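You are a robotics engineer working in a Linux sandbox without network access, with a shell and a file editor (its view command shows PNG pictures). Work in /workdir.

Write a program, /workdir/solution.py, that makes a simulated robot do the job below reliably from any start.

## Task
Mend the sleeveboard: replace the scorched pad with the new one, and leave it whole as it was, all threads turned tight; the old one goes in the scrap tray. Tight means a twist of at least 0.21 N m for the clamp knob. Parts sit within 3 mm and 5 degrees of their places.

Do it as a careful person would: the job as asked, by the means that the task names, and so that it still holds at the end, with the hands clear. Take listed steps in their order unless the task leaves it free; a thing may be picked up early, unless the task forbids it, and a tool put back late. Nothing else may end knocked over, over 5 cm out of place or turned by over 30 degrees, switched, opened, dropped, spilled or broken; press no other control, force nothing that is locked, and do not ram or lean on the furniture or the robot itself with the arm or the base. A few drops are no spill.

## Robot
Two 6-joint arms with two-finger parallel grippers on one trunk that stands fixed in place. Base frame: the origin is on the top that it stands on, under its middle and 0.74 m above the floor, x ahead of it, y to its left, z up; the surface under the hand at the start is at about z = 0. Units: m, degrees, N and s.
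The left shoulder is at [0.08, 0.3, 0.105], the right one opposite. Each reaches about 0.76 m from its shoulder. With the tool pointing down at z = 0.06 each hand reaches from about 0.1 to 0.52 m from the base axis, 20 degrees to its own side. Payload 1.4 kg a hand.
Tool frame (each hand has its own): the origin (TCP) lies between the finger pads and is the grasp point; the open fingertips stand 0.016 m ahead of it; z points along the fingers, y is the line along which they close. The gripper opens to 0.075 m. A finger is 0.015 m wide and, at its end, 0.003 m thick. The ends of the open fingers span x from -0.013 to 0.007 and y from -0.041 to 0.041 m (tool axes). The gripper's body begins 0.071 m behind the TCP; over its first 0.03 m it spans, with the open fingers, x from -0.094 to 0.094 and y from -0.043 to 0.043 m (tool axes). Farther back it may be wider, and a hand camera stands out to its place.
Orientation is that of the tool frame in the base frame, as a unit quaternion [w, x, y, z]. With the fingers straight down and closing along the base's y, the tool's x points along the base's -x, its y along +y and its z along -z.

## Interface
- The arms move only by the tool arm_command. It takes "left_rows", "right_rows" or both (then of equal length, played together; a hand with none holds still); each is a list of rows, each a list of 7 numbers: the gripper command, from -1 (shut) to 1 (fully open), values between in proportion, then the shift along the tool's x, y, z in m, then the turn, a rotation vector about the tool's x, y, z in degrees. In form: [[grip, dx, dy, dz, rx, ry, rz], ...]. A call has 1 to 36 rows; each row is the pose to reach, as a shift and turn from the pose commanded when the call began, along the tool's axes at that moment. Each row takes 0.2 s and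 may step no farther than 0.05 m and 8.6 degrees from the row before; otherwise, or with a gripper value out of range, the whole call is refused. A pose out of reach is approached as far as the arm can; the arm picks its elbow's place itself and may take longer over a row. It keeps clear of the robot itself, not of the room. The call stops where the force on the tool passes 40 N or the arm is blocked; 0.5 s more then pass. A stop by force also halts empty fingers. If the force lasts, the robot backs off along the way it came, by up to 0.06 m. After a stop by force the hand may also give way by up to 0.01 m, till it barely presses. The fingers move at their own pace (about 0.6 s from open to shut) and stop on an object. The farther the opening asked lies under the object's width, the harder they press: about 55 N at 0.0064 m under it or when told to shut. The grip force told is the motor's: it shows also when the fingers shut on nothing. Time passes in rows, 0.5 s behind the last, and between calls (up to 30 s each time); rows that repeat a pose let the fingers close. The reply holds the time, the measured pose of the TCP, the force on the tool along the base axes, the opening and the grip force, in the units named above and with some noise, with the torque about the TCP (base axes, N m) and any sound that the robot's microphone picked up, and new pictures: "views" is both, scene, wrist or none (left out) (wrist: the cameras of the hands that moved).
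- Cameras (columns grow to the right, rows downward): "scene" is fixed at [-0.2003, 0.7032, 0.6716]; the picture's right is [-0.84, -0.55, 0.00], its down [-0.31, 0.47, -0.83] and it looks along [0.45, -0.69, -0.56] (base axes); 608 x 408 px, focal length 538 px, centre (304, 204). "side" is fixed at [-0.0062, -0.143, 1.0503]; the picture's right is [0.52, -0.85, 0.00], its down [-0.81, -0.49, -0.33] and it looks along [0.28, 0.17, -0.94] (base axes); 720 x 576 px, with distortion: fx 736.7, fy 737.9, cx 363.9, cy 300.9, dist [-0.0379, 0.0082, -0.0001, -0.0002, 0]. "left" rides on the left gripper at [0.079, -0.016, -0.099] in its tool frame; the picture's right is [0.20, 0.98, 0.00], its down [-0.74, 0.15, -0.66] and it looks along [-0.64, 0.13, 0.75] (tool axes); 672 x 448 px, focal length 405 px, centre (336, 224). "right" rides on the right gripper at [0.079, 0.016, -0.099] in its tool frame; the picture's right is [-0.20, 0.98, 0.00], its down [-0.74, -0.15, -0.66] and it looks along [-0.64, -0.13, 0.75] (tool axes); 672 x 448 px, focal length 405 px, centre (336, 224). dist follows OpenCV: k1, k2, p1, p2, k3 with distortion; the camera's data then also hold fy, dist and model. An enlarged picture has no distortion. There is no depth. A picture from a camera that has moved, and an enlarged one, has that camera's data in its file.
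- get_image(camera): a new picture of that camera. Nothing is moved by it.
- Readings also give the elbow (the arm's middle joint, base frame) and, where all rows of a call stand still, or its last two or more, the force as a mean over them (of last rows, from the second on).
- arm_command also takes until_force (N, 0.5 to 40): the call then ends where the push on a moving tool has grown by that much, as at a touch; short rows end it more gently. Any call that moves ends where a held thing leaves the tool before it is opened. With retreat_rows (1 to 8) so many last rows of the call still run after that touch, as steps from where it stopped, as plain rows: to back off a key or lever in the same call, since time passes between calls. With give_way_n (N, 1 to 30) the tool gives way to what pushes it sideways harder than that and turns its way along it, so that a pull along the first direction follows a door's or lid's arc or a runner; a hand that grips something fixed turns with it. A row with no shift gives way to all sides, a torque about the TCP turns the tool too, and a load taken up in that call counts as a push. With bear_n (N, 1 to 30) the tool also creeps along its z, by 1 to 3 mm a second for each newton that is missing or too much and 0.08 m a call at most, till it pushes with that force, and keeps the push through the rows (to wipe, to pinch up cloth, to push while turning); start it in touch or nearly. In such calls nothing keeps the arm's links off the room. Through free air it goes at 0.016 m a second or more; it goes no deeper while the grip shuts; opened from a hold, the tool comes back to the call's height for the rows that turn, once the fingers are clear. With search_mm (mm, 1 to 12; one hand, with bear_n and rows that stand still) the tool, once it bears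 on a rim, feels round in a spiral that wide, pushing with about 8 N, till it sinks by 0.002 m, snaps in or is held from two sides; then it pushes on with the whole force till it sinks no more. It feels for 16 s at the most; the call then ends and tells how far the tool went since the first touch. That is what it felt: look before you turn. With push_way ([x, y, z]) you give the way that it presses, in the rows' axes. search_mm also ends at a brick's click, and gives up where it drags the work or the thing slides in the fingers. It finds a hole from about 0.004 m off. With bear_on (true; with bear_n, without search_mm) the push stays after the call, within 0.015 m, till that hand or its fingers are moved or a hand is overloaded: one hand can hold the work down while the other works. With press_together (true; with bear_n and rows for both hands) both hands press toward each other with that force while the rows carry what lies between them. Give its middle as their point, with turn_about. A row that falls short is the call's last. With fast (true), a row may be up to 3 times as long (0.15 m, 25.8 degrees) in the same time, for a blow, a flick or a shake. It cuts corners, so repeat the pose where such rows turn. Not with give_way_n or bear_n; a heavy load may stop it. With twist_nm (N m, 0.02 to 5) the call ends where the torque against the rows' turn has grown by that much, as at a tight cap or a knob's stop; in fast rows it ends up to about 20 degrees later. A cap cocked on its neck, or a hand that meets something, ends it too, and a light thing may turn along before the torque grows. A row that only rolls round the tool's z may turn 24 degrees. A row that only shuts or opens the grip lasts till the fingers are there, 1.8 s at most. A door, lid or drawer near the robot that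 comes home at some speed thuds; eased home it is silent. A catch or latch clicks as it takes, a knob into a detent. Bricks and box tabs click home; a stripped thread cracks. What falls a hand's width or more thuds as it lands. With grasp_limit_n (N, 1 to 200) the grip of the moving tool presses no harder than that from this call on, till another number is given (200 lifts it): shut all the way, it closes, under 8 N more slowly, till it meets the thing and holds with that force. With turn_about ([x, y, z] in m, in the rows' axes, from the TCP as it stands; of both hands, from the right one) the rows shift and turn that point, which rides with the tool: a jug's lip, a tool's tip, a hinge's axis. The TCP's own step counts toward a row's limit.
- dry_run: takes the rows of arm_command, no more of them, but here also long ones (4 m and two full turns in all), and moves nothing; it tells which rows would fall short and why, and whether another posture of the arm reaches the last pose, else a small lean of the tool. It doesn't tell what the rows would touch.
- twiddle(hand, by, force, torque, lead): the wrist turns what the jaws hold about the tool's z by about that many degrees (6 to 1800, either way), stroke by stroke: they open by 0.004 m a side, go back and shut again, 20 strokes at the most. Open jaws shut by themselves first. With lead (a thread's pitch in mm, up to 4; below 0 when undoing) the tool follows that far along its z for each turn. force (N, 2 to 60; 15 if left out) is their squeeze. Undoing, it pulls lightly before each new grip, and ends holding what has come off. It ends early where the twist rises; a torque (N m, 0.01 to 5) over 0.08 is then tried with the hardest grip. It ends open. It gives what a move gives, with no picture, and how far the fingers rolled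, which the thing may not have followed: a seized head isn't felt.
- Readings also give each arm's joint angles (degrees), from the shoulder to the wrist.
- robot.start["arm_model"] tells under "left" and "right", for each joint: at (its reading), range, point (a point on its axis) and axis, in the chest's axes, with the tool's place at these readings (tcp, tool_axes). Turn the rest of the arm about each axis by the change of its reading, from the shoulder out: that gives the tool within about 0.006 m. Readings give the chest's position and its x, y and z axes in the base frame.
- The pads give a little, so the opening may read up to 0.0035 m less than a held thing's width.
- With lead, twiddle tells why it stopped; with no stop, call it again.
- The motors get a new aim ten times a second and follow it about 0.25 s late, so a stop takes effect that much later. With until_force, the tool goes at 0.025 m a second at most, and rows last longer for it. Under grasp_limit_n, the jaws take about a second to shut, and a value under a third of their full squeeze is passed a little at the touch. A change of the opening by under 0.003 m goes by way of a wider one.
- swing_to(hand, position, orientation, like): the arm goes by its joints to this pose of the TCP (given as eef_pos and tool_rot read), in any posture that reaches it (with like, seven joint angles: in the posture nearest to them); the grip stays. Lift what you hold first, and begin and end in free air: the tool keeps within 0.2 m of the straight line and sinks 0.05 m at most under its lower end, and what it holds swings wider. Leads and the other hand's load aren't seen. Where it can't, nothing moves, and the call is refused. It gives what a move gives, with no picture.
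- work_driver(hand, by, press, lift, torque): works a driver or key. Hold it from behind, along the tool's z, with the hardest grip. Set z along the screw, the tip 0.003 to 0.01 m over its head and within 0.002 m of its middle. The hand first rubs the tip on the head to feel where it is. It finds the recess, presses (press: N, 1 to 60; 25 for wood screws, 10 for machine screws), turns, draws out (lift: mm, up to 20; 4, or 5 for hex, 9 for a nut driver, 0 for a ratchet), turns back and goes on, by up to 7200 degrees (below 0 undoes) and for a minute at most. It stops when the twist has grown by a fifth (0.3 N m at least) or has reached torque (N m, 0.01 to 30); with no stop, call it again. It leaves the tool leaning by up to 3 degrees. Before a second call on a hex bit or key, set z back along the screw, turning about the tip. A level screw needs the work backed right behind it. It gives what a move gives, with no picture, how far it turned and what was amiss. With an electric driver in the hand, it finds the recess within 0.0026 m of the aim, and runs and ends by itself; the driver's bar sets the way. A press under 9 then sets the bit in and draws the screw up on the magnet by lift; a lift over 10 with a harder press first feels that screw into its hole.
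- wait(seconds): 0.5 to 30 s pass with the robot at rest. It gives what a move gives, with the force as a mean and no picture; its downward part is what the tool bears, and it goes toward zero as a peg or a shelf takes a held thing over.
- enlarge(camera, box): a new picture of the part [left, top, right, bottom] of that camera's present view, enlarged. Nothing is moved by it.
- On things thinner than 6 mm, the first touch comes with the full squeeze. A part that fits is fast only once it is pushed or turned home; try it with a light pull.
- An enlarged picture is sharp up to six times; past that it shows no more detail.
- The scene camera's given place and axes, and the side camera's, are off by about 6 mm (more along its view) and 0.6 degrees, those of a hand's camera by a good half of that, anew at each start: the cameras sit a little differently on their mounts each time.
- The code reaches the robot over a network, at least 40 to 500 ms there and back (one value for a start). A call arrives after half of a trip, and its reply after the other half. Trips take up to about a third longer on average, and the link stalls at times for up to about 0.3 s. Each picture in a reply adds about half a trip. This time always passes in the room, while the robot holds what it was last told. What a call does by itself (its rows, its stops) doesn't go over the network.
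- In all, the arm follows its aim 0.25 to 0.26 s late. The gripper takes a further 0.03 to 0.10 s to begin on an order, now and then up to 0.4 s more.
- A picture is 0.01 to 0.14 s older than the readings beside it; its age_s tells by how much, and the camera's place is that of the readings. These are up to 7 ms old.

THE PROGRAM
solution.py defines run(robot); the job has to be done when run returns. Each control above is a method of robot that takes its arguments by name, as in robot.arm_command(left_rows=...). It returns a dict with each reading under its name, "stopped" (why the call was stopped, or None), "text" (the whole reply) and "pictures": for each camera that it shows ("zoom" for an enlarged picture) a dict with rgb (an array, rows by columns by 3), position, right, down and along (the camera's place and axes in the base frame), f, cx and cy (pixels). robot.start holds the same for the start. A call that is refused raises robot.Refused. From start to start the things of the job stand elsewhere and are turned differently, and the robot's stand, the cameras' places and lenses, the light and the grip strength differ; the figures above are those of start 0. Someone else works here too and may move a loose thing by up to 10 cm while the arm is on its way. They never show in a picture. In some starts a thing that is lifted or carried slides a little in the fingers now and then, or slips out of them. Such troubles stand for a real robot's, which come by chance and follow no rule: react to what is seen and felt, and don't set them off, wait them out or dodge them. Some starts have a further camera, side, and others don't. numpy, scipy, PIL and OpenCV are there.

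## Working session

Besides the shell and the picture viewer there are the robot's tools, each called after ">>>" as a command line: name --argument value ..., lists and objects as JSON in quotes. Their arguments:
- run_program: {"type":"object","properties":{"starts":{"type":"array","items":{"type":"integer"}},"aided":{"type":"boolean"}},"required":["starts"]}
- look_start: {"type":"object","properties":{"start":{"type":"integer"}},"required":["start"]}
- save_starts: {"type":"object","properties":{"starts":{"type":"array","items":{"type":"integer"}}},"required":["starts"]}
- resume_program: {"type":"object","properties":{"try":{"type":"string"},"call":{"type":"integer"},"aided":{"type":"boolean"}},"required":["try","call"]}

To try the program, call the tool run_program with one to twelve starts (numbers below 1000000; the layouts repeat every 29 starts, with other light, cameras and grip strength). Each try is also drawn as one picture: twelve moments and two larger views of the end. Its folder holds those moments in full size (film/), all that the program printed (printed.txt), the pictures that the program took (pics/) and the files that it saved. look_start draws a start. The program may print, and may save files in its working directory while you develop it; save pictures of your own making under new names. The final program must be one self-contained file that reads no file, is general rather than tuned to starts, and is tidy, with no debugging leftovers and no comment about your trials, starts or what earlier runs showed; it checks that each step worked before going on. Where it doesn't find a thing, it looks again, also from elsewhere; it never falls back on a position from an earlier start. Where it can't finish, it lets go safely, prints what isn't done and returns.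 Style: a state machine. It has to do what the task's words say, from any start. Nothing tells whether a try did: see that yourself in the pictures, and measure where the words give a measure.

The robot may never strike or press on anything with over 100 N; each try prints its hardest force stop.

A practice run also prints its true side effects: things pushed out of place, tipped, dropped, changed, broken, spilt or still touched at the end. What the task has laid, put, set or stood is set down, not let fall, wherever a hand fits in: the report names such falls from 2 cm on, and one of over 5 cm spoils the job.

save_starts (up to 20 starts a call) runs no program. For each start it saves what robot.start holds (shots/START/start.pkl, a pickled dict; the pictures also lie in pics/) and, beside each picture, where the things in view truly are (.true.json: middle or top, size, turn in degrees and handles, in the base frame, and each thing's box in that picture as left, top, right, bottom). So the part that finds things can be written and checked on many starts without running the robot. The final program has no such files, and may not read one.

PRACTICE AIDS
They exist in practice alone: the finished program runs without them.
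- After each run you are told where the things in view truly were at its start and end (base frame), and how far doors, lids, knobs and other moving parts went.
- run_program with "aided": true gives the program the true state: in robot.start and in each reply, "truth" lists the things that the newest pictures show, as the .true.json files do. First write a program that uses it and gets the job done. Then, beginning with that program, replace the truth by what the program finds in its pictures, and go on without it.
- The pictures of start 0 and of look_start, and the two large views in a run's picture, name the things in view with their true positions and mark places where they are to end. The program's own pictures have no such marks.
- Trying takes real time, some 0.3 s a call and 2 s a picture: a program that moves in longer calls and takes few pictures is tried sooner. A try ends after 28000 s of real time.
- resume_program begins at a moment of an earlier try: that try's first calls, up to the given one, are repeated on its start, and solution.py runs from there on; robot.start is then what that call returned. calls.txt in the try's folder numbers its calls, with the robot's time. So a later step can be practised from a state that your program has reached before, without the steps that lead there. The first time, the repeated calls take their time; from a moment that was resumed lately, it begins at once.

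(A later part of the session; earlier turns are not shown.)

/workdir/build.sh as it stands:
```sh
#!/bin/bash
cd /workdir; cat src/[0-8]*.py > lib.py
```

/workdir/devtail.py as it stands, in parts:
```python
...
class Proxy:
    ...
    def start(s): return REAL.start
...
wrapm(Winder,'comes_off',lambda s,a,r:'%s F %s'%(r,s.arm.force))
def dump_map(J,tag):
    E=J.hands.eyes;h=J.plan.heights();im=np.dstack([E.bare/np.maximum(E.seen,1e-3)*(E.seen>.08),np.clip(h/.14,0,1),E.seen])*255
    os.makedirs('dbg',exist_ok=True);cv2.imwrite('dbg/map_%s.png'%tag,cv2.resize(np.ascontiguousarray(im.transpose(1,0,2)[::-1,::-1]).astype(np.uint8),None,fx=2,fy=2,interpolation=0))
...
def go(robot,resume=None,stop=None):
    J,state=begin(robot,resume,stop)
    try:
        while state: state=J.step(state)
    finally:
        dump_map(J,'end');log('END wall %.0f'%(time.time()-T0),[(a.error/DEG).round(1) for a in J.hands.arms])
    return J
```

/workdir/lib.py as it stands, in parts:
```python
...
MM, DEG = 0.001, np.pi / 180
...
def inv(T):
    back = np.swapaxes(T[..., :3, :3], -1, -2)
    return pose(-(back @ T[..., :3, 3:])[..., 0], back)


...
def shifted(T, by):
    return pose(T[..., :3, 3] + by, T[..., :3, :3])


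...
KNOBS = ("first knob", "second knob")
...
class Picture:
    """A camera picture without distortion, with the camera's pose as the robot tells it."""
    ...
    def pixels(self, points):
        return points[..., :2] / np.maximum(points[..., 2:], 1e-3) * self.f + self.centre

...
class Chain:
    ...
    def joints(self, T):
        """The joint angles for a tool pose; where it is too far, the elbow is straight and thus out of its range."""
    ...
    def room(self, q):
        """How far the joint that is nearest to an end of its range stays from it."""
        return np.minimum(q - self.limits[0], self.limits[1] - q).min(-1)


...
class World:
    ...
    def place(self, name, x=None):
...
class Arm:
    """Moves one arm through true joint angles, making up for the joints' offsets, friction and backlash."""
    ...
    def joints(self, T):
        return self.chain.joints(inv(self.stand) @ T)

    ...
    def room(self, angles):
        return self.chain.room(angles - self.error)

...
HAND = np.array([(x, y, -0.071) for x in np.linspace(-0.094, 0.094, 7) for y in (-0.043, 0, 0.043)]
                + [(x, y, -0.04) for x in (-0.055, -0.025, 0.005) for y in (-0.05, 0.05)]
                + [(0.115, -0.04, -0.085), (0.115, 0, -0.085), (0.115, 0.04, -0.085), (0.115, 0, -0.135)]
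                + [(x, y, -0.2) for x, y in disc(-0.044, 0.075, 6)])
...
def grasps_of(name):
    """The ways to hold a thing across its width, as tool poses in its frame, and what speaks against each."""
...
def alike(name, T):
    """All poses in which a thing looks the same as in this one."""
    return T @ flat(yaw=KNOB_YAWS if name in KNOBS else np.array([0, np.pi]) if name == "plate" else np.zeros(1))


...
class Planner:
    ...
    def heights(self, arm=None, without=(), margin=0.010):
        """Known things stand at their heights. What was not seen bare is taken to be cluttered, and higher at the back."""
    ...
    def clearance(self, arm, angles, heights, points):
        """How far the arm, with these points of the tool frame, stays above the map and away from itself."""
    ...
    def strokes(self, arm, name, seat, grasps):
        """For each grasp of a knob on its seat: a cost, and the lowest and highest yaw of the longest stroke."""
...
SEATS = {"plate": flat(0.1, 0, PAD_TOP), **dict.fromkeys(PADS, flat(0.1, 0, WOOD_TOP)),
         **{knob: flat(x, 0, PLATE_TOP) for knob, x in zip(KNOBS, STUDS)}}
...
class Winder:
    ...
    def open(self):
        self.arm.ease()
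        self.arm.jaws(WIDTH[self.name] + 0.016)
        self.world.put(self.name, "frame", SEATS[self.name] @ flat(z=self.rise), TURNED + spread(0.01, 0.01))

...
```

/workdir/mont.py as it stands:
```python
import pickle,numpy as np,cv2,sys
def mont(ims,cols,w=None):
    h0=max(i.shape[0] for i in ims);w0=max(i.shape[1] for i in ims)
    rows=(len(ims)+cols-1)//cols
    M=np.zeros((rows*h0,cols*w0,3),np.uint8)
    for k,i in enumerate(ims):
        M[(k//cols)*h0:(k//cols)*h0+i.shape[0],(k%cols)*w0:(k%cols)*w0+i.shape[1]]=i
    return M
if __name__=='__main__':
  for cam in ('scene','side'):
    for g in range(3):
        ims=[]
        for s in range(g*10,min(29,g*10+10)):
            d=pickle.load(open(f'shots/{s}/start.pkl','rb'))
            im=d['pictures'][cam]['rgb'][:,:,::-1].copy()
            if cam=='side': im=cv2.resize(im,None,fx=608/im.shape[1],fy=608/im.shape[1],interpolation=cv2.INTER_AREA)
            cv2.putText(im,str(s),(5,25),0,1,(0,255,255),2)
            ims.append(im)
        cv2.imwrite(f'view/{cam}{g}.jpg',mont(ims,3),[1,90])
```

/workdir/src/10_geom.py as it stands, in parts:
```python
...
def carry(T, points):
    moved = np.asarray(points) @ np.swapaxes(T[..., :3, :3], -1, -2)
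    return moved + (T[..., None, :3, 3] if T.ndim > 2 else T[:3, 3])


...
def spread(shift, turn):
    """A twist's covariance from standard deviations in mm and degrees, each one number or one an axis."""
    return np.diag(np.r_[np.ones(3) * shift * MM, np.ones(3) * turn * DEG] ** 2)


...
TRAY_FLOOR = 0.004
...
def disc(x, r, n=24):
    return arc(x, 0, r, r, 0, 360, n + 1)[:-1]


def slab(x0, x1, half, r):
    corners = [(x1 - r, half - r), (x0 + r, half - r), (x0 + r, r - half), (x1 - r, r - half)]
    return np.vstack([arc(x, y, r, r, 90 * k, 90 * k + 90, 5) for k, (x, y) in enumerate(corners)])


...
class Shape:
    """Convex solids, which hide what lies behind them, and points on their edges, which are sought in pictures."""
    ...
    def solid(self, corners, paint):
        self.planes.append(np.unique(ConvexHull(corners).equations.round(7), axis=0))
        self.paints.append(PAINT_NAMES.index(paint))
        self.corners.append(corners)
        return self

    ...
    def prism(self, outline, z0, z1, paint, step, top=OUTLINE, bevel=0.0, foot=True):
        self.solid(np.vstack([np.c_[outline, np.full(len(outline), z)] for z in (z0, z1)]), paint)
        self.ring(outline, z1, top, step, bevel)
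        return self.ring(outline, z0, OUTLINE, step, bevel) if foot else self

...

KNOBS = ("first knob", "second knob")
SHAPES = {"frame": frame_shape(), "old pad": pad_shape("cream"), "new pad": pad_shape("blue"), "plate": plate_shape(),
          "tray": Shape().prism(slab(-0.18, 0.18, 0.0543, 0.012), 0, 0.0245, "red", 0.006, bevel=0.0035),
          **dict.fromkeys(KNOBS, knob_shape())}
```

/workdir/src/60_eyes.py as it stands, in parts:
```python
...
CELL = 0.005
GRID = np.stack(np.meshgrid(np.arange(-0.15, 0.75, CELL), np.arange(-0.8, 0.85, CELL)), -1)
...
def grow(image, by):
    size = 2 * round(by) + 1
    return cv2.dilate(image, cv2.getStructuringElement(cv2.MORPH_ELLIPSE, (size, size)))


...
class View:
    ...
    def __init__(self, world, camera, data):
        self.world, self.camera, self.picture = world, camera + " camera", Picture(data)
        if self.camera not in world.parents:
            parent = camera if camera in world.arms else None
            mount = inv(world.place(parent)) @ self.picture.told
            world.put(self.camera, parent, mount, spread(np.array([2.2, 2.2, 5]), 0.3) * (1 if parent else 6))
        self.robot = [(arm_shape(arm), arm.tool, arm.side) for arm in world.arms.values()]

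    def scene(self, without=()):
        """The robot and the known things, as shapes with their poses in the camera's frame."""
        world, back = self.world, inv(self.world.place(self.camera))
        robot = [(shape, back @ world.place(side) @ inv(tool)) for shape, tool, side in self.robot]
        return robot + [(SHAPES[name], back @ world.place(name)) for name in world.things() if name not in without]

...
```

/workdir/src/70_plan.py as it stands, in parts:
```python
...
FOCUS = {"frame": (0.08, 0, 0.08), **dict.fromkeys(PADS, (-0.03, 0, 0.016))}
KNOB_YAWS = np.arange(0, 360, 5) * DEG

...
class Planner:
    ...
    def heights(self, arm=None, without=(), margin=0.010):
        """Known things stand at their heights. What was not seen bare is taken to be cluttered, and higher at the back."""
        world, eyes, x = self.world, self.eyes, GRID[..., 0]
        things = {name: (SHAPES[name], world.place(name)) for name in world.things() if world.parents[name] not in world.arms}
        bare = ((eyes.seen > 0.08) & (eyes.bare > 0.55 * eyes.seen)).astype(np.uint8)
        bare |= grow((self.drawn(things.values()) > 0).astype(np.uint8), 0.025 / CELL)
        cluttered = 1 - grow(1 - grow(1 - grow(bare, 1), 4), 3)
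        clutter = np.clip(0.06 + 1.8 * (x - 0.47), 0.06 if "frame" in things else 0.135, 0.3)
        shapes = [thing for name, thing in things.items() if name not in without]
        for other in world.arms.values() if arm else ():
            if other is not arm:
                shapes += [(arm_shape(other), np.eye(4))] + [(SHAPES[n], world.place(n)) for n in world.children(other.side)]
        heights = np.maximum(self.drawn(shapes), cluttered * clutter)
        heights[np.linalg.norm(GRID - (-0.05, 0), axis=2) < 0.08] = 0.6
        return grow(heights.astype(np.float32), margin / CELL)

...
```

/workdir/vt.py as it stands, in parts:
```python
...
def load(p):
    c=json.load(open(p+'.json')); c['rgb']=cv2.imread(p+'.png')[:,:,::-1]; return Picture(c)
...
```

```bash
cd /workdir && ls runs/014_start2/st | tr '\n' ' '; cat > t20.py <<'EOF'
import devtail,pickle,sys
from lib import *
np.set_printoptions(linewidth=220,precision=1,suppress=True)
J,st=pickle.load(open(sys.argv[1],'rb'));P=J.plan;W=J.world
gr,ag=grasps_of(KNOBS[0])
for kn in KNOBS:
  seat=W.place('frame')@SEATS[kn]
  for a in J.hands.arms:
    if np.linalg.norm(seat[:2,3]-a.chain.foot[:2])>.36: continue
    print(a.side,P.strokes(a,kn,seat,gr).T*[1,57.3,57.3])
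    for k in (0,1):
        tools=alike(kn,seat)[::3]@gr[k];low=a.joints(tools);high=a.joints(shifted(tools,Z*.01))
        print('  roll',low[:,5]/DEG);print('  room',np.minimum(a.room(low),a.room(high))/DEG);print('  clr',P.clearance(a,low,P.heights(None,[kn]),HAND)*1000)
EOF
python3 t20.py runs/014_start2/st/82.pkl; python3 - <<'EOF'
import cv2,numpy as np
cv2.imwrite('/workdir/view/a.jpg',np.hstack([cv2.imread('/workdir/runs/014_start%d/dbg/map_end.png'%s) for s in(2,9)]))
def sub(f,a,b,n=1):
    s=open(f).read(); assert a in s,(f,a); open(f,'w').write(s.replace(a,b,n))
sub('/workdir/devtail.py',"def dump_map","""SENDS=[];_send=Arm.send
def send(s,aims,passed=(),**o):
    a0,q0=s.aim.copy(),s.q.copy();r=_send(s,aims,passed,**o);SENDS.append(dict(call=CALLS[0],side=s.side,aim0=a0,q0=q0,aims=np.array(aims),q=s.q,aim=s.aim,o=o,held=s.held,F=s.force,T=s.torque,ok=r,caller=[f.name for f in __import__('traceback').extract_stack()[-7:-1]]));return r
Arm.send=send
def dump_map""")
sub('/workdir/devtail.py',"        dump_map(J,'end');log","        pickle.dump(SENDS,open('sends.pkl','wb'));dump_map(J,'end');log")
EOF
```

```text
0.pkl 13.pkl 221.pkl 373.pkl 410.pkl 62.pkl 8.pkl 82.pkl left [[  inf 345.  370. ]
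 [  7.2 320.  415. ]
 [  5.3 285.  415. ]
 [  5.7 295.  415. ]
 [  6.  300.  415. ]
 [  6.3 305.  415. ]]
  roll [ -33.   -19.5   -6.     7.3   20.8   34.3   48.1   62.1   76.5   91.3  106.6  122.4  138.6  155.3  172.3 -170.7 -153.7 -137.1 -120.8 -105.1  -89.8  -75.1  -60.7  -46.7]
  room [  2.6   1.8   1.5   1.5   2.    2.8   3.9   5.1   6.3   7.3   8.2  -0.1 -16.3 -33.  -50.  -57.  -40.1 -23.4  -7.2   8.    7.1   6.    4.8   3.7]
  clr [  67.6   58.5   40.7   40.7 -383.7 -397.7 -397.6 -383.7 -397.7 -397.6   70.4   70.4   71.7   70.4   70.4   58.5 -268.7 -397.7 -397.6 -268.6 -397.7 -397.6 -268.6   58.5]
  roll [ -33.9  -19.9   -6.1    7.6   21.4   35.3   49.4   63.7   78.3   93.2  108.5  124.1  140.   156.1  172.5 -171.1 -154.8 -138.6 -122.7 -107.1  -91.8  -76.9  -62.3  -47.9]
  room [  7.2   7.2   7.3   7.3   7.3   7.3   7.1   7.    6.7   6.2   5.8  -1.8 -17.7 -33.9 -50.2 -57.5 -41.2 -25.   -9.1   5.7   6.2   6.6   6.9   7.1]
  clr [  70.    62.7   44.9   44.9 -403.9 -403.9 -403.9 -403.9 -403.9 -403.9   67.6   67.6   67.6   67.6   69.8   58.5   40.7 -390.8 -260.4 -260.4 -260.4 -390.8   44.9   62.6]
right [[  9.2 510.  585. ]
 [  7.2 510.  605. ]
 [  4.4 510.  665. ]
 [  4.6 510.  660. ]
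 [  4.7 510.  655. ]
 [  5.1 510.  645. ]]
  roll [-171.7  170.2  152.3  135.   118.3  102.3   87.1   72.5   58.5   45.    31.7   18.7    5.8   -7.   -19.9  -32.9  -46.1  -59.7  -73.8  -88.4 -103.7 -119.7 -136.4 -153.9]
  room [-54.5 -51.5 -33.6 -16.2   0.5   9.3   9.5   9.5   9.5   9.4   9.3   9.2   9.1   9.1   9.1   9.3   9.4   9.5   9.5   9.4   9.2  -2.5 -19.2 -36.7]
  clr [  71.7   58.5   40.7   40.7 -383.7 -397.7 -397.6 -383.7 -397.7 -397.6   70.4   60.7   61.6   62.3   61.    58.5 -268.7 -397.7 -397.6 -268.6 -397.7 -397.6 -268.6   58.5]
  roll [-172.3  170.6  153.7  137.1  120.8  105.1   89.8   75.    60.7   46.7   33.    19.5    6.2   -7.2  -20.6  -34.1  -47.8  -61.9  -76.3  -91.2 -106.5 -122.4 -138.7 -155.4]
  room [-55.1 -51.9 -35.  -18.3  -2.1   7.6   8.8   9.8  10.8  11.6  12.2  12.6  12.7  12.7  12.5  12.1  11.5  10.7   9.7   8.6   7.5  -5.1 -21.5 -38.2]
  clr [  76.3   62.7   44.9   44.9 -403.9 -403.9 -403.9 -403.9 -403.9 -403.9   67.6   62.9   63.8   64.4   63.1   58.5   40.7 -390.8 -260.4 -260.4 -260.4 -390.8   44.9   62.6]
right [[  9.2 490.  565. ]
 [  9.2 490.  565. ]
 [  7.6 490.  580. ]
 [  4.  490.  660. ]
 [  4.4 495.  650. ]
 [  4.7 500.  645. ]]
  roll [-168.6  172.2  153.2  134.9  117.7  101.4   86.2   71.8   58.1   44.9   32.2   19.6    7.3   -5.   -17.4  -29.8  -42.6  -55.6  -69.2  -83.5  -98.5 -114.6 -131.6 -149.7]
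  room [-51.4 -53.5 -34.5 -16.2   1.1   6.4   7.2   7.8   8.4   8.7   9.    9.1   9.2   9.2   9.1   9.    8.8   8.5   8.    7.4   6.6   2.6 -14.4 -32.5]
  clr [  71.5   71.5   66.4 -397.7 -397.6 -397.6 -397.6 -397.6 -397.6   40.7   40.7   27.9   29.7   33.2 -268.7 -397.7 -397.6 -397.6 -397.6 -397.6 -397.6 -268.6   70.5   65.7]
  roll [-169.6  172.6  155.   137.8  121.1  105.1   89.8   75.1   60.9   47.2   33.8   20.7    7.7   -5.2  -18.1  -31.2  -44.6  -58.3  -72.4  -87.  -102.3 -118.2 -134.8 -152. ]
  room [-52.4 -53.9 -36.3 -19.   -2.4   5.    6.5   7.9   9.2  10.3  11.1  11.6  11.9  12.   11.7  11.2  10.5   9.4   8.2   6.8   5.3  -1.  -17.6 -34.8]
  clr [  67.6   67.6   67.6 -403.9 -403.9 -403.9 -403.9 -403.9 -403.9   42.8   44.9   27.7   28.7   32.4 -263.  -390.8 -390.8 -260.4 -260.4 -390.8 -390.8 -263.    67.6   67.6]
```

View /workdir/view/a.jpg

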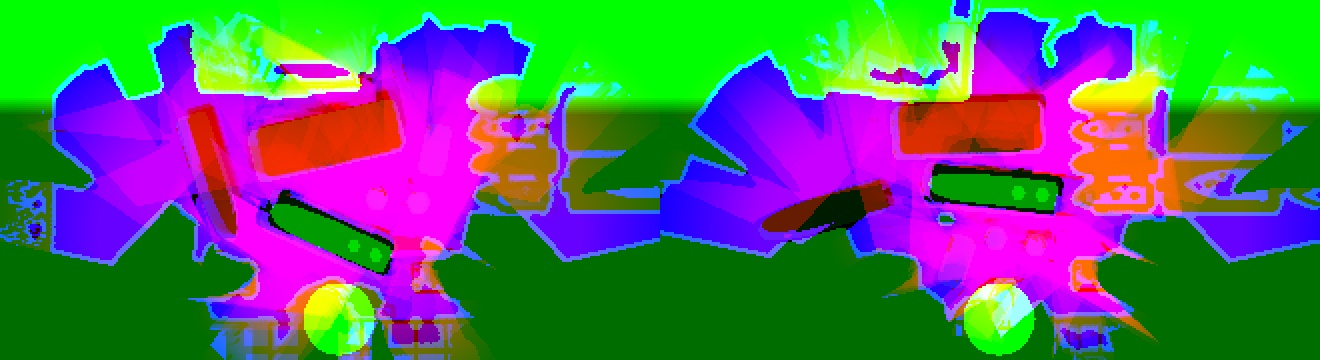

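```bash
cd /workdir && cat > t21.py <<'EOF'
from vt import *
import glob
ims=[]
for s,c in((0,'scene'),(0,'side'),(9,'scene'),(2,'scene'),(22,'scene'),(14,'scene')):
    pic=Picture(pickle.load(open(f'shots/{s}/start.pkl','rb'))['pictures'][c]);im=np.ascontiguousarray(pic.rgb[:,:,::-1].astype(np.uint8))
    def dr(P,col):
        for p in pic.pixels(carry(inv(pic.told),P)): cv2.circle(im,tuple(int(v*16) for v in np.clip(p,-2000,2000)),16,col,-1,16,4)
    for z in(0,.05): dr(np.c_[disc(0,.05),np.full(24,z)],(0,255,0))
    for z in(.1,.2,.3,.4): dr(np.c_[disc(-.25*(z-.08),.025,12),np.full(12,z)],(0,255,255))
    ims.append(cv2.resize(im,(608,408)))
cv2.imwrite('view/a.jpg',mont(ims,3),[1,92])
EOF
python3 t21.py
```

```text
(no output)
```

View /workdir/view/a.jpg

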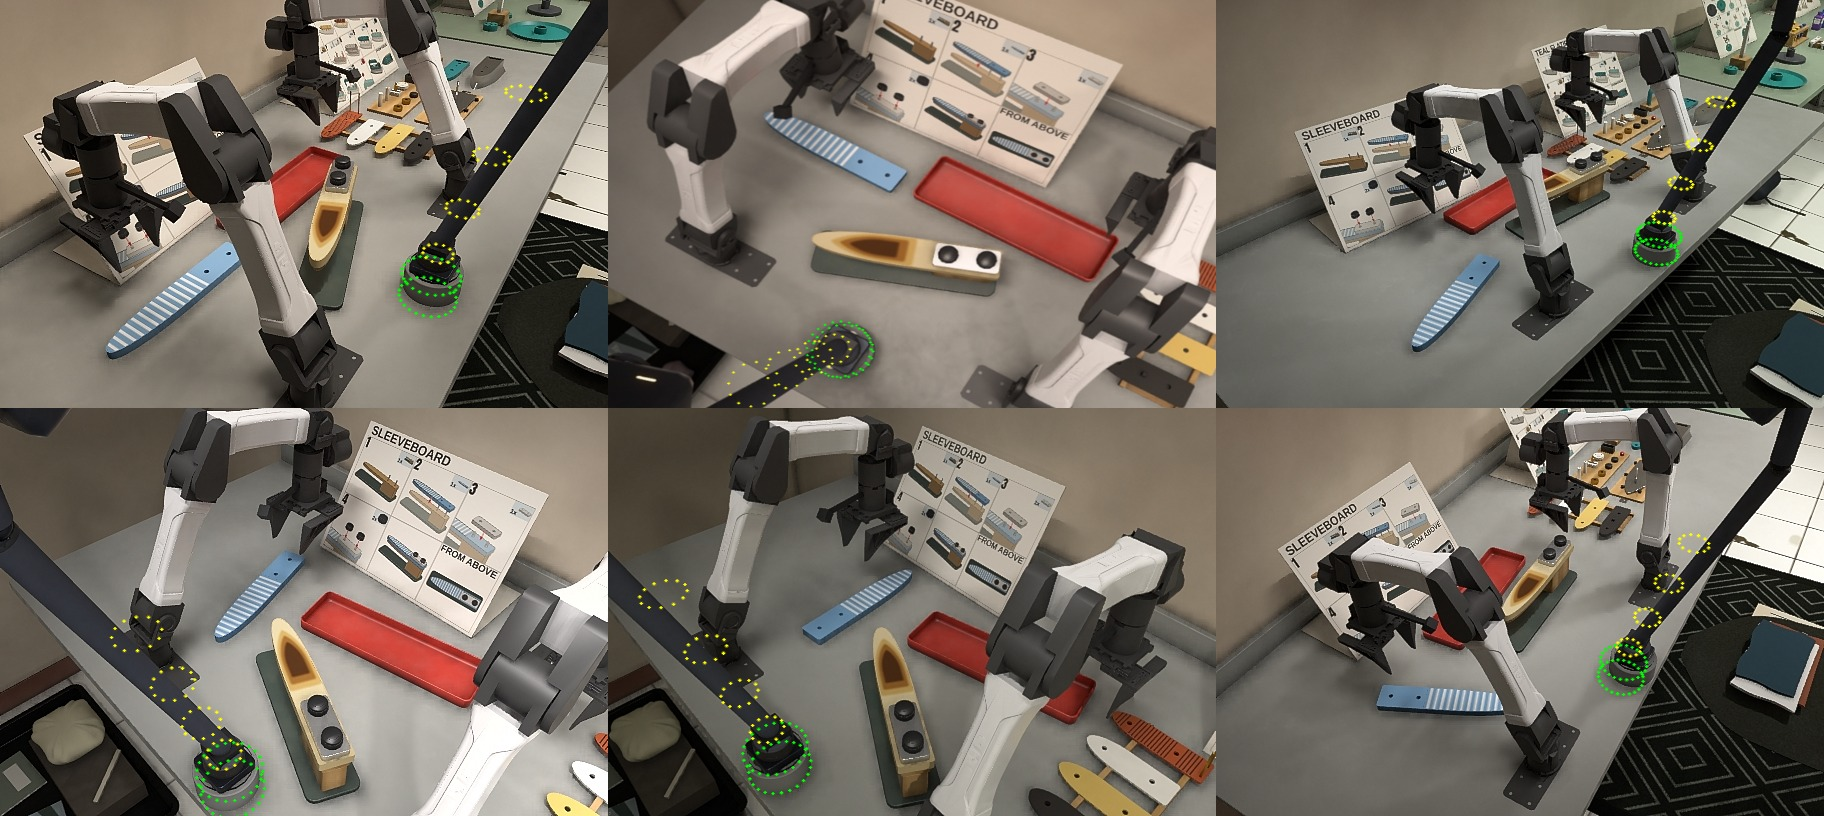

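```bash
cd /workdir && python3 - <<'EOF'
def sub(f,a,b,n=1):
    s=open(f).read(); assert a in s,(f,a); open(f,'w').write(s.replace(a,b,n))
sub('src/70_plan.py','''        heights[np.linalg.norm(GRID - (-0.05, 0), axis=2) < 0.08] = 0.6
        return grow(heights.astype(np.float32), margin / CELL)''','''        return grow(np.maximum(heights, MAST).astype(np.float32), margin / CELL)''')
sub('src/70_plan.py','''KNOB_YAWS =''','''MAST = np.maximum(0.11 * (np.linalg.norm(GRID, axis=2) < 0.055), (np.abs(GRID[..., 1]) < 0.035) * (0.16 - 2 * GRID[..., 0]) * (GRID[..., 0] < 0.03))
KNOB_YAWS =''')
sub('src/60_eyes.py',"* (1 if parent else 6))","* (1 if parent else 6.5))")
sub('src/60_eyes.py',"spread(np.array([2.2, 2.2, 5]), 0.3) * (1 if parent else 6.5)","spread(np.array([2.2, 2.2, 5]), 0.3) * (1 if parent else 6)")
sub('src/60_eyes.py',"robot + [(SHAPES[name], back","robot + [(BODIES[name], back")
sub('src/10_geom.py','''KNOBS = (''','''def hollow_tray():
    shape = Shape().prism(slab(-0.178, 0.178, 0.052, 0.012), 0, TRAY_FLOOR, "red", 0.1)
    for x0, x1, y0, y1 in ((-0.176, 0.176, 0.05, 0.054), (0.176, 0.18, -0.05, 0.05)):
        for side in (-1, 1):
            shape.solid(np.array([(side * x, side * y, z) for x in (x0, x1) for y in (y0, y1) for z in (0, 0.0245)]), "red")
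    return shape


KNOBS = (''')
s=open('src/10_geom.py').read().rstrip('\n')+'\nBODIES = {**SHAPES, "tray": hollow_tray()}\n';open('src/10_geom.py','w').write(s)
EOF
./build.sh; python3 t20.py runs/014_start2/st/82.pkl | grep -A5 right | grep -v -e roll -e room -e clr
```

```text
right [[  2.8 425.  670. ]
 [  2.9 425.  665. ]
 [  2.9 430.  665. ]
 [  3.  430.  660. ]
 [  4.3 495.  655. ]
 [  4.6 495.  645. ]]
--
right [[  2.8 425.  675. ]
 [  2.8 425.  670. ]
 [  3.5 470.  665. ]
 [  3.7 475.  660. ]
 [  3.9 475.  650. ]
 [  4.  475.  645. ]]
```

>>> run_program --starts '[22,8,0]' --aided true

```text
start 22: the program ran to its end; ended at 474 s after 248 calls; force stops 0; side effects: sleeve knob1 is still touched; picture: runs/015_start22/film.png
truly, at the start (base frame, m): sleeveboard frame middle [0.199, -0.062, 0.06], turned -120.0 degrees; new pad middle [0.367, 0.238, 0.008], turned -175.0 degrees; clamp plate middle [0.148, -0.149, 0.107], turned -120.0 degrees; clamp knob middle [0.163, -0.123, 0.122], turned -120.0 degrees; clamp knob middle [0.133, -0.175, 0.122], turned -120.0 degrees; scorched pad middle [0.197, -0.064, 0.093], turned -120.0 degrees; scrap tray top [0.437, -0.086, 0.004], turned -78.0 degrees; insulating board middle [0.414, -0.384, 0.014], turned -90.0 degrees; mica sheet middle [0.336, -0.393, 0.014], turned -90.0 degrees; plate rest middle [0.373, -0.411, 0.006], turned -90.0 degrees; heating element middle [0.492, -0.393, 0.045], turned -90.0 degrees; pressure plate middle [0.258, -0.384, 0.021], turned -90.0 degrees; scrap tray middle [0.437, -0.086, 0.013], turned -78.0 degrees; sleeveboard leaflet middle [0.651, 0.208, 0.133], turned -91.0 degrees; brass thumb nut middle [0.4, -0.56, 0.017], turned -90.0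 degrees; ceramic sleeve middle [0.456, -0.56, 0.03], turned -90.0 degrees
truly, at the end (base frame, m): sleeveboard frame middle [0.199, -0.062, 0.06], turned -120.0 degrees; new pad middle [0.367, 0.238, 0.008], turned -175.0 degrees; clamp plate middle [0.148, -0.149, 0.107], turned -120.0 degrees; clamp knob middle [0.321, -0.152, 0.009], turned 16.0 degrees; clamp knob middle [0.133, -0.175, 0.123], turned 134.0 degrees; scorched pad middle [0.197, -0.065, 0.093], turned -120.0 degrees; scrap tray top [0.437, -0.086, 0.004], turned -78.0 degrees; pressure plate middle [0.258, -0.384, 0.021], turned -90.0 degrees; mica sheet middle [0.336, -0.393, 0.014], turned -90.0 degrees; plate rest middle [0.373, -0.411, 0.006], turned -90.0 degrees; insulating board middle [0.414, -0.384, 0.014], turned -90.0 degrees; brass thumb nut middle [0.4, -0.56, 0.017], turned -90.0 degrees; heating element middle [0.492, -0.393, 0.045], turned -90.0 degrees; ceramic sleeve middle [0.456, -0.56, 0.03], turned -90.0 degrees; soleplate middle [0.283, -0.655, 0.04], turned -90.0 degrees; ceramic sleeve middle [0.456, -0.605, 0.03], turned -90.0 degrees

start 8: the program ran to its end; ended at 610 s after 388 calls; force stops 0; side effects: sleeve pad is still touched; picture: runs/015_start8/film.png
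truly, at the start (base frame, m): sleeveboard frame middle [0.234, 0.188, 0.06], turned -101.0 degrees; new pad middle [0.121, 0.507, 0.008], turned -147.0 degrees; clamp plate middle [0.215, 0.09, 0.107], turned -101.0 degrees; clamp knob middle [0.22, 0.119, 0.122], turned -101.0 degrees; clamp knob middle [0.209, 0.06, 0.122], turned -101.0 degrees; scorched pad middle [0.233, 0.186, 0.093], turned -101.0 degrees; scrap tray top [0.383, 0.22, 0.004], turned -90.0 degrees; ceramic sleeve middle [0.406, -0.31, 0.03], turned -90.0 degrees; ceramic sleeve middle [0.406, -0.355, 0.03], turned -90.0 degrees; brass thumb nut middle [0.35, -0.31, 0.017], turned -90.0 degrees; scrap tray middle [0.383, 0.22, 0.013], turned -90.0 degrees; parts board middle [0.378, -0.41, 0.012], turned -90.0 degrees; heating element middle [0.442, -0.143, 0.045], turned -90.0 degrees; insulating board middle [0.364, -0.134, 0.014], turned -90.0 degrees; plate rest middle [0.323, -0.161, 0.006], turned -90.0 degrees; mica sheet middle [0.286, -0.143, 0.014], turned -90.0 degrees
truly, at the end (base frame, m): sleeveboard frame middle [0.233, 0.188, 0.06], turned -101.0 degrees; new pad middle [0.232, 0.185, 0.142], turned -101.0 degrees; clamp plate middle [0.302, 0.517, 0.006], turned 53.0 degrees; clamp knob middle [0.125, 0.005, 0.009], turned -103.0 degrees; clamp knob middle [0.107, -0.079, 0.009], turned -134.0 degrees; scorched pad middle [0.383, 0.219, 0.012], turned 88.0 degrees; scrap tray top [0.384, 0.22, 0.004], turned -90.0 degrees; soleplate middle [0.233, -0.405, 0.04], turned -90.0 degrees; scrap tray middle [0.384, 0.22, 0.013], turned -90.0 degrees; parts board middle [0.378, -0.41, 0.012], turned -90.0 degrees; brass thumb nut middle [0.35, -0.31, 0.017], turned -90.0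 degrees; ceramic sleeve middle [0.406, -0.355, 0.03], turned -90.0 degrees; ceramic sleeve middle [0.406, -0.31, 0.03], turned -90.0 degrees; steel cover middle [0.223, -0.686, 0.019], turned -90.0 degrees; pressure plate middle [0.208, -0.134, 0.021], turned -90.0 degrees; iron body middle [0.328, -0.686, 0.006], turned -90.0 degrees

start 0: the program ran to its end; ended at 620 s after 353 calls; force stops 0; side effects: sleeve pad old is still touched; picture: runs/015_start0/film.png
truly, at the start (base frame, m): sleeveboard frame middle [0.202, 0.006, 0.06], turned -69.0 degrees; new pad middle [0.355, 0.261, 0.008], turned -92.0 degrees; clamp plate middle [0.238, -0.087, 0.107], turned -69.0 degrees; clamp knob middle [0.227, -0.059, 0.122], turned -69.0 degrees; clamp knob middle [0.249, -0.115, 0.122], turned -69.0 degrees; scorched pad middle [0.203, 0.004, 0.093], turned -69.0 degrees; scrap tray top [0.384, -0.108, 0.004], turned -91.0 degrees; insulating board middle [0.364, -0.434, 0.014], turned -90.0 degrees; heating element middle [0.442, -0.443, 0.045], turned -90.0 degrees; plate rest middle [0.323, -0.461, 0.006], turned -90.0 degrees; mica sheet middle [0.286, -0.443, 0.014], turned -90.0 degrees; scrap tray middle [0.384, -0.108, 0.013], turned -91.0 degrees; pressure plate middle [0.208, -0.434, 0.021], turned -90.0 degrees; sleeveboard leaflet middle [0.569, 0.086, 0.133], turned -89.0 degrees; ceramic sleeve middle [0.406, -0.61, 0.03], turned -90.0 degrees; brass thumb nut middle [0.35, -0.61, 0.017], turned -90.0 degrees
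truly, at the end (base frame, m): sleeveboard frame middle [0.202, 0.006, 0.06], turned -69.0 degrees; new pad middle [0.355, 0.261, 0.008], turned -92.0 degrees; clamp plate middle [0.262, 0.264, 0.006], turned 83.0 degrees; clamp knob middle [0.093, -0.125, 0.009], turned -127.0 degrees; clamp knob middle [0.218, -0.228, 0.009], turned -111.0 degrees; scorched pad middle [0.385, -0.066, 0.032], turned -91.0 degrees; scrap tray top [0.384, -0.108, 0.004], turned -91.0 degrees; scrap tray middle [0.384, -0.108, 0.013], turned -91.0 degrees; insulating board middle [0.364, -0.434, 0.014], turned -90.0 degrees; sleeveboard leaflet middle [0.569, 0.086, 0.133], turned -89.0 degrees; heating element middle [0.442, -0.443, 0.045], turned -90.0 degrees; mica sheet middle [0.286, -0.443, 0.014], turned -90.0 degrees; plate rest middle [0.323, -0.461, 0.006], turned -90.0 degrees; pressure plate middle [0.208, -0.434, 0.021], turned -90.0 degrees
```

```bash
cd /workdir; for s in 22 8 0; do echo == $s; grep -v '^$' runs/015_start$s/printed.txt | grep -v -e '^ ' -e '^\[[0-9 s]*\] [a-z" ]*line' | cut -c1-330 | tail -$([ $s = 8 ] && echo 24 || echo 14); done
```

```text
== 22
[227 444s]   measure rise 0.19 true [0.009, 0.122] cpu 0.8
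[234 454s]   jaws left 30.9 cpu 0.0
[235 456s]   swing True yaw 442 (355..445) rise 0.50 off [-0.8  0.8  1.6] F [ 1.3 -2.9  2. ] T [-0.08  0.12 -0.08] cpu 0.0
[237 458s]   jaws left 47.1 cpu 0.0
[238 460s]   swing True yaw 352 (355..445) rise 0.50 off [-0.1  0.1 -0.5] F [-1.5  2.3 -1.4] T [-0.02 -0.05  0.04] cpu 0.0
[240 462s]   track left frame True 0.95/116 0.96/116 moved 1.5mm 0.4deg err -12.3 -13.0 -0.1 yaw -0.3 tilt 0.1/0 0.6s
[240 462s]   track left second knob True 0.82/55 moved 0.3mm 0.0deg err -11.8 -12.3 -0.6 yaw 0.0 tilt 0.1/0 0.1s
[240 462s]   measure rise 0.47 true [0.009, 0.123] cpu 0.8
[247 471s]   jaws left 31.1 cpu 0.0
[248 474s]    !! None clock: 473.6 | left_eef_pos: [0.1204, -0.182, 0.1483] | left_tool_rot: [0.174, 0.34, 0.919, -0.097] | left_wrist_force: [1.2, 3.2, -1.2] | left_wrist_torque: [0.1, -0.12, -0.06] | left_opening: 0.0311 | left_gripper_force: 26.6 | left_joint angles: [83.9, 43.7, 0.0, 38.7, 78.4, 102.8, 41.0] | left_elbow: [0
[248 474s]   swing False yaw 438 (355..445) rise 0.75 off [-1.  1. -6.] F [ 1.2  3.2 -1.2] T [ 0.1  -0.12 -0.06] cpu 0.0
[248 474s] END wall 325 [array([-0.2,  0.8, -1.2,  3.6, -0.1, -1.8]), array([ 0.1, -0.3,  0.7,  1.2, -0.2, -0.3])]
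[248 474s] Traceback (most recent call last):
lib.Trouble: the second knob does not turn: out of reach
== 8
[336 540s]   lower left left -1.2 side [-0.4  0.9] F [ 0.2 -1.2  2. ] cpu 0.0
[339 543s]   jaws left 55.3 cpu 0.0
[342 546s]   track left old pad True 0.80/95 0.80/95 moved 0.8mm 0.4deg err -6.0 1.5 0.2 yaw 0.2 tilt 0.8/1 0.2s
[344 556s]   travel left to [376. 303.  71.] off 1.7 cpu 0.4
[346 557s]   track left old pad True 0.95/95 0.95/95 moved 0.1mm 0.2deg err -4.9 1.8 -0.2 yaw 0.4 tilt 0.4/1 0.2s
[348 558s]   track left tray True 0.94/31 0.95/31 moved 4.9mm 0.8deg err -5.8 1.2 0.0 yaw 0.4 tilt 0.0/0 0.2s
[356 567s]   lower left left -2.8 side [-0.6 -0.4] F [-0.5 -0.7  3. ] cpu 0.0
[358 569s]   jaws left 72.4 cpu 0.0
[361 572s]   track left frame True 0.72/45 0.75/45 moved 5.0mm 0.6deg err -4.9 0.1 -0.3 yaw 0.3 tilt 0.1/0 0.2s
[361 572s]   track left old pad True 0.99/103 0.99/103 moved 3.3mm 2.3deg err -9.2 1.3 -1.1 yaw 0.2 tilt 0.1/0 0.3s
[361 572s] STATE choose wall 420
[361 572s] STATE fit_part ('new pad',) wall 420
[361 572s]   transfer new pad left x -62 lean 12  cpu 0.0
[362 574s]   jaws left 75.4 cpu 0.0
[369 584s]   travel left to [ 84. 488.  69.] off 1.4 cpu 0.2
[371 585s]   track left new pad True 0.93/140 0.93/140 moved 3.6mm 0.5deg err -7.4 0.2 0.1 yaw 0.7 tilt 0.1/0 0.3s
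[377 592s]   lower left left -0.1 side [-0.4  0.2] F [0.3 0.2 1.8] cpu 0.0
[378 594s]   jaws left 55.2 cpu 0.0
[381 597s]   track left new pad True 0.94/90 0.94/90 moved 1.6mm 0.5deg err -9.6 -0.1 -0.1 yaw 0.7 tilt 0.5/0 0.2s
[384 608s]   travel left to [221. 152. 154.] off 1.0 cpu 0.4
[386 609s]   track left new pad True 0.90/89 0.90/89 moved 0.3mm 0.2deg err -5.8 0.7 0.1 yaw 0.3 tilt 0.1/1 0.2s
[388 610s] END wall 440 [array([-0.4,  0.8, -0.1,  0.6,  1.4, -1.6]), array([ 0.9, -0. , -0.4, -1.4,  1.3,  3.1])]
[388 610s] r/devtail.py", line 88, in go
lib.Trouble: the frame is not where it was
== 0
[325 576s]   travel left to [240. 426. 187.] off 2.8 cpu 0.0
[330 588s]   travel right to [235. -58. 152.] off 0.6 cpu 0.1
[332 589s]   track right frame True 0.94/250 0.94/250 moved 1.2mm 0.2deg err 1.3 14.9 -0.2 yaw 0.6 tilt 0.1/0 1.0s
[332 589s]   track right old pad True 0.96/158 moved 0.2mm 0.1deg err 1.3 14.5 -0.2 yaw 0.6 tilt 0.2/0 0.2s
[338 598s]   lower right left -2.3 side [ 0.4 -0.3] F [-1.1 -3.1 -0.1] cpu 0.0
[340 601s]   jaws right 55.3 cpu 0.0
[343 605s]   track right old pad True 0.95/127 0.95/127 moved 1.1mm 0.3deg err 0.8 13.8 -0.2 yaw 1.0 tilt 0.5/0 0.3s
[345 611s]   travel right to [ 385. -136.   72.] off 1.6 cpu 0.2
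[347 612s]   track right old pad True 0.89/126 0.89/127 moved 0.1mm 0.1deg err 0.8 16.0 -0.4 yaw 0.8 tilt 0.4/0 0.4s
[349 614s]   track right tray True 0.89/59 0.88/59 moved 3.1mm 0.3deg err 2.3 54.1 0.5 yaw 0.1 tilt 0.0/0 0.2s
[353 620s]   lower right left 15.9 side [0.5 1.5] F [3.3 1.2 3.3] cpu 0.0
[353 620s] END wall 434 [array([ 1.4,  0.6, -0.3, -3.8, -0.3, -2.6]), array([-1.4,  1.3, -0.1,  1. ,  1.7,  0.4])]
[353 620s] py", line 4, in run
lib.Trouble: something is in the way under the old pad
```

```bash
cd /workdir && cat > t22.py <<'EOF'
import pickle,glob,sys,numpy as np
DEG=np.pi/180;np.set_printoptions(linewidth=220,precision=2,suppress=True)
for run in sorted(glob.glob('runs/%s*'%sys.argv[1])):
  S=pickle.load(open(run+'/sends.pkl','rb'))
  for side in('left','right'):
    R=[]
    for s in S:
        if s['side']!=side or not s['ok'] or 'jaws' in s['caller'] or 'ease' in s['caller']: continue
        A=np.vstack([s['aim0'],s['aims']]);d=np.diff(A,axis=0)/DEG;lag=(s['aim']-s['q'])/DEG;mv=(s['q']-s['q0'])/DEG
        kind='fast' if s['o'].get('fast') else 'lower' if 'lower' in s['caller'] else 'other'
        if 'undo' in s['caller'][-4:] and 'swing' in s['caller'] and 'back_to' not in s['caller']: continue
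        R.append((kind,d[-1],d[-3:].sum(0),lag,mv,s['held'],s['q']/DEG))
    print(run,side,len(R))
    if len(R)<40: continue
    for j in range(6):
        o='  j%d'%(j+1)
        for kind in('other','lower','fast'):
            for sg in(-1,1):
                v=np.array([r[3][j] for r in R if r[0]==kind and sg*r[1][j]>.1 and sg*r[4][j]>.2 and sg*r[2][j]>.3])
                o+=' | %s%+d n%3d %5.2f sd %.2f'%(kind[0],sg,len(v),np.median(v),v.std()) if len(v) else ' |'+' '*23
        print(o)
EOF
python3 t22.py 015
```

```text
runs/015_start0 left 43
  j1 | o-1 n 13 -0.28 sd 0.17 | o+1 n  7  0.24 sd 0.09 | l-1 n  1 -0.28 sd 0.00 | l+1 n  2  0.28 sd 0.07 |                        |                       
  j2 | o-1 n 10 -0.58 sd 0.30 | o+1 n  9  0.65 sd 0.31 | l-1 n  1 -0.44 sd 0.00 | l+1 n  3  0.28 sd 0.05 |                        |                       
  j3 | o-1 n 12 -0.71 sd 0.42 | o+1 n 11  0.47 sd 0.31 |                        | l+1 n  7  0.04 sd 0.17 |                        |                       
  j4 | o-1 n  6 -0.27 sd 0.26 | o+1 n 13  0.53 sd 0.28 | l-1 n  7 -0.13 sd 0.20 |                        |                        |                       
  j5 | o-1 n  5 -0.14 sd 0.16 | o+1 n  3  0.22 sd 0.08 |                        |                        |                        |                       
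  j6 | o-1 n 10 -0.34 sd 0.19 | o+1 n  7  0.26 sd 0.33 |                        |                        |                        |                       
runs/015_start0 right 119
  j1 | o-1 n 26 -0.20 sd 0.13 | o+1 n 18  0.32 sd 0.12 | l-1 n  2 -0.17 sd 0.04 | l+1 n  2  0.34 sd 0.00 |                        |                       
  j2 | o-1 n 13 -0.43 sd 0.19 | o+1 n 16  0.50 sd 0.14 |                        | l+1 n 11  0.24 sd 0.19 | f-1 n  6 -0.42 sd 0.06 |                       
  j3 | o-1 n 23 -0.77 sd 0.16 | o+1 n 20  0.38 sd 0.15 |                        | l+1 n 22  0.39 sd 0.22 |                        | f+1 n  8  0.40 sd 0.07
  j4 | o-1 n 20 -0.07 sd 0.19 | o+1 n 20  0.36 sd 0.20 | l-1 n 23 -0.19 sd 0.41 |                        |                        | f+1 n  2  0.25 sd 0.11
  j5 | o-1 n  7 -0.25 sd 0.16 | o+1 n  9  0.32 sd 0.13 | l-1 n  1 -0.23 sd 0.00 |                        |                        |                       
  j6 | o-1 n 16 -0.31 sd 0.28 | o+1 n 15  0.54 sd 0.19 |                        | l+1 n  1  0.32 sd 0.00 |                        | f+1 n 14  0.44 sd 0.18
runs/015_start22 left 47
  j1 | o-1 n 16 -0.27 sd 0.11 | o+1 n 10  0.24 sd 0.11 |                        |                        | f-1 n  2 -0.21 sd 0.09 |                       
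  j2 | o-1 n 14 -0.57 sd 0.29 | o+1 n  9  0.72 sd 0.53 | l-1 n  2 -0.34 sd 0.20 |                        |                        | f+1 n  1 -0.49 sd 0.00
  j3 | o-1 n 13 -0.57 sd 0.73 | o+1 n 15  0.47 sd 0.58 |                        | l+1 n  2 -0.57 sd 0.00 | f-1 n  1  1.29 sd 0.00 |                       
  j4 | o-1 n 15 -0.42 sd 0.36 | o+1 n 10  0.32 sd 0.62 | l-1 n  2  0.04 sd 0.02 |                        |                        | f+1 n  1 -1.13 sd 0.00
  j5 | o-1 n  5 -0.29 sd 0.11 | o+1 n  4  0.78 sd 0.45 |                        |                        | f-1 n  2  0.37 sd 0.47 |                       
  j6 | o-1 n 12 -0.16 sd 0.36 | o+1 n 11  0.30 sd 0.66 |                        | l+1 n  1  0.10 sd 0.00 | f-1 n  2  2.32 sd 0.87 |                       
runs/015_start22 right 72
  j1 | o-1 n 20 -0.06 sd 0.19 | o+1 n 13  0.41 sd 0.20 |                        | l+1 n  1  0.84 sd 0.00 |                        |                       
  j2 | o-1 n 12 -0.49 sd 0.32 | o+1 n  8  0.49 sd 0.14 | l-1 n  1 -0.17 sd 0.00 | l+1 n  3  0.44 sd 0.15 | f-1 n  6 -0.28 sd 0.12 |                       
  j3 | o-1 n 12 -0.64 sd 0.14 | o+1 n 12  0.39 sd 0.19 |                        | l+1 n  7  0.44 sd 0.18 |                        | f+1 n  6  0.48 sd 0.11
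  j4 | o-1 n  8 -0.39 sd 0.17 | o+1 n 15  0.47 sd 0.14 | l-1 n  8 -0.64 sd 0.34 |                        |                        | f+1 n  2  0.39 sd 0.04
  j5 | o-1 n  3 -0.03 sd 0.09 | o+1 n  4  0.50 sd 0.15 | l-1 n  1  0.12 sd 0.00 |                        |                        |                       
  j6 | o-1 n 11 -0.34 sd 0.31 | o+1 n 13  0.58 sd 0.21 |                        |                        |                        | f+1 n  7  0.60 sd 0.12
runs/015_start8 left 170
  j1 | o-1 n 29 -0.22 sd 0.13 | o+1 n 31  0.29 sd 0.16 | l-1 n  3 -0.26 sd 0.10 | l+1 n  2  0.19 sd 0.10 |                        |                       
  j2 | o-1 n 22 -0.57 sd 0.32 | o+1 n 27  0.42 sd 0.19 | l-1 n  2 -0.58 sd 0.08 | l+1 n 18  0.44 sd 0.13 | f-1 n 12 -0.60 sd 0.14 |                       
  j3 | o-1 n 32 -0.60 sd 0.20 | o+1 n 32  0.38 sd 0.21 |                        | l+1 n 37  0.48 sd 0.22 |                        | f+1 n  3  0.32 sd 0.16
  j4 | o-1 n 24 -0.33 sd 0.21 | o+1 n 35  0.36 sd 0.26 | l-1 n 39 -0.46 sd 0.32 |                        |                        |                       
  j5 | o-1 n 10 -0.38 sd 0.35 | o+1 n  9  0.28 sd 0.25 | l-1 n  1 -0.17 sd 0.00 | l+1 n  3  0.15 sd 0.06 |                        |                       
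  j6 | o-1 n 25 -0.41 sd 0.21 | o+1 n 21  0.32 sd 0.23 |                        | l+1 n  3  0.25 sd 0.01 | f-1 n 14 -0.46 sd 0.20 |                       
runs/015_start8 right 13
```

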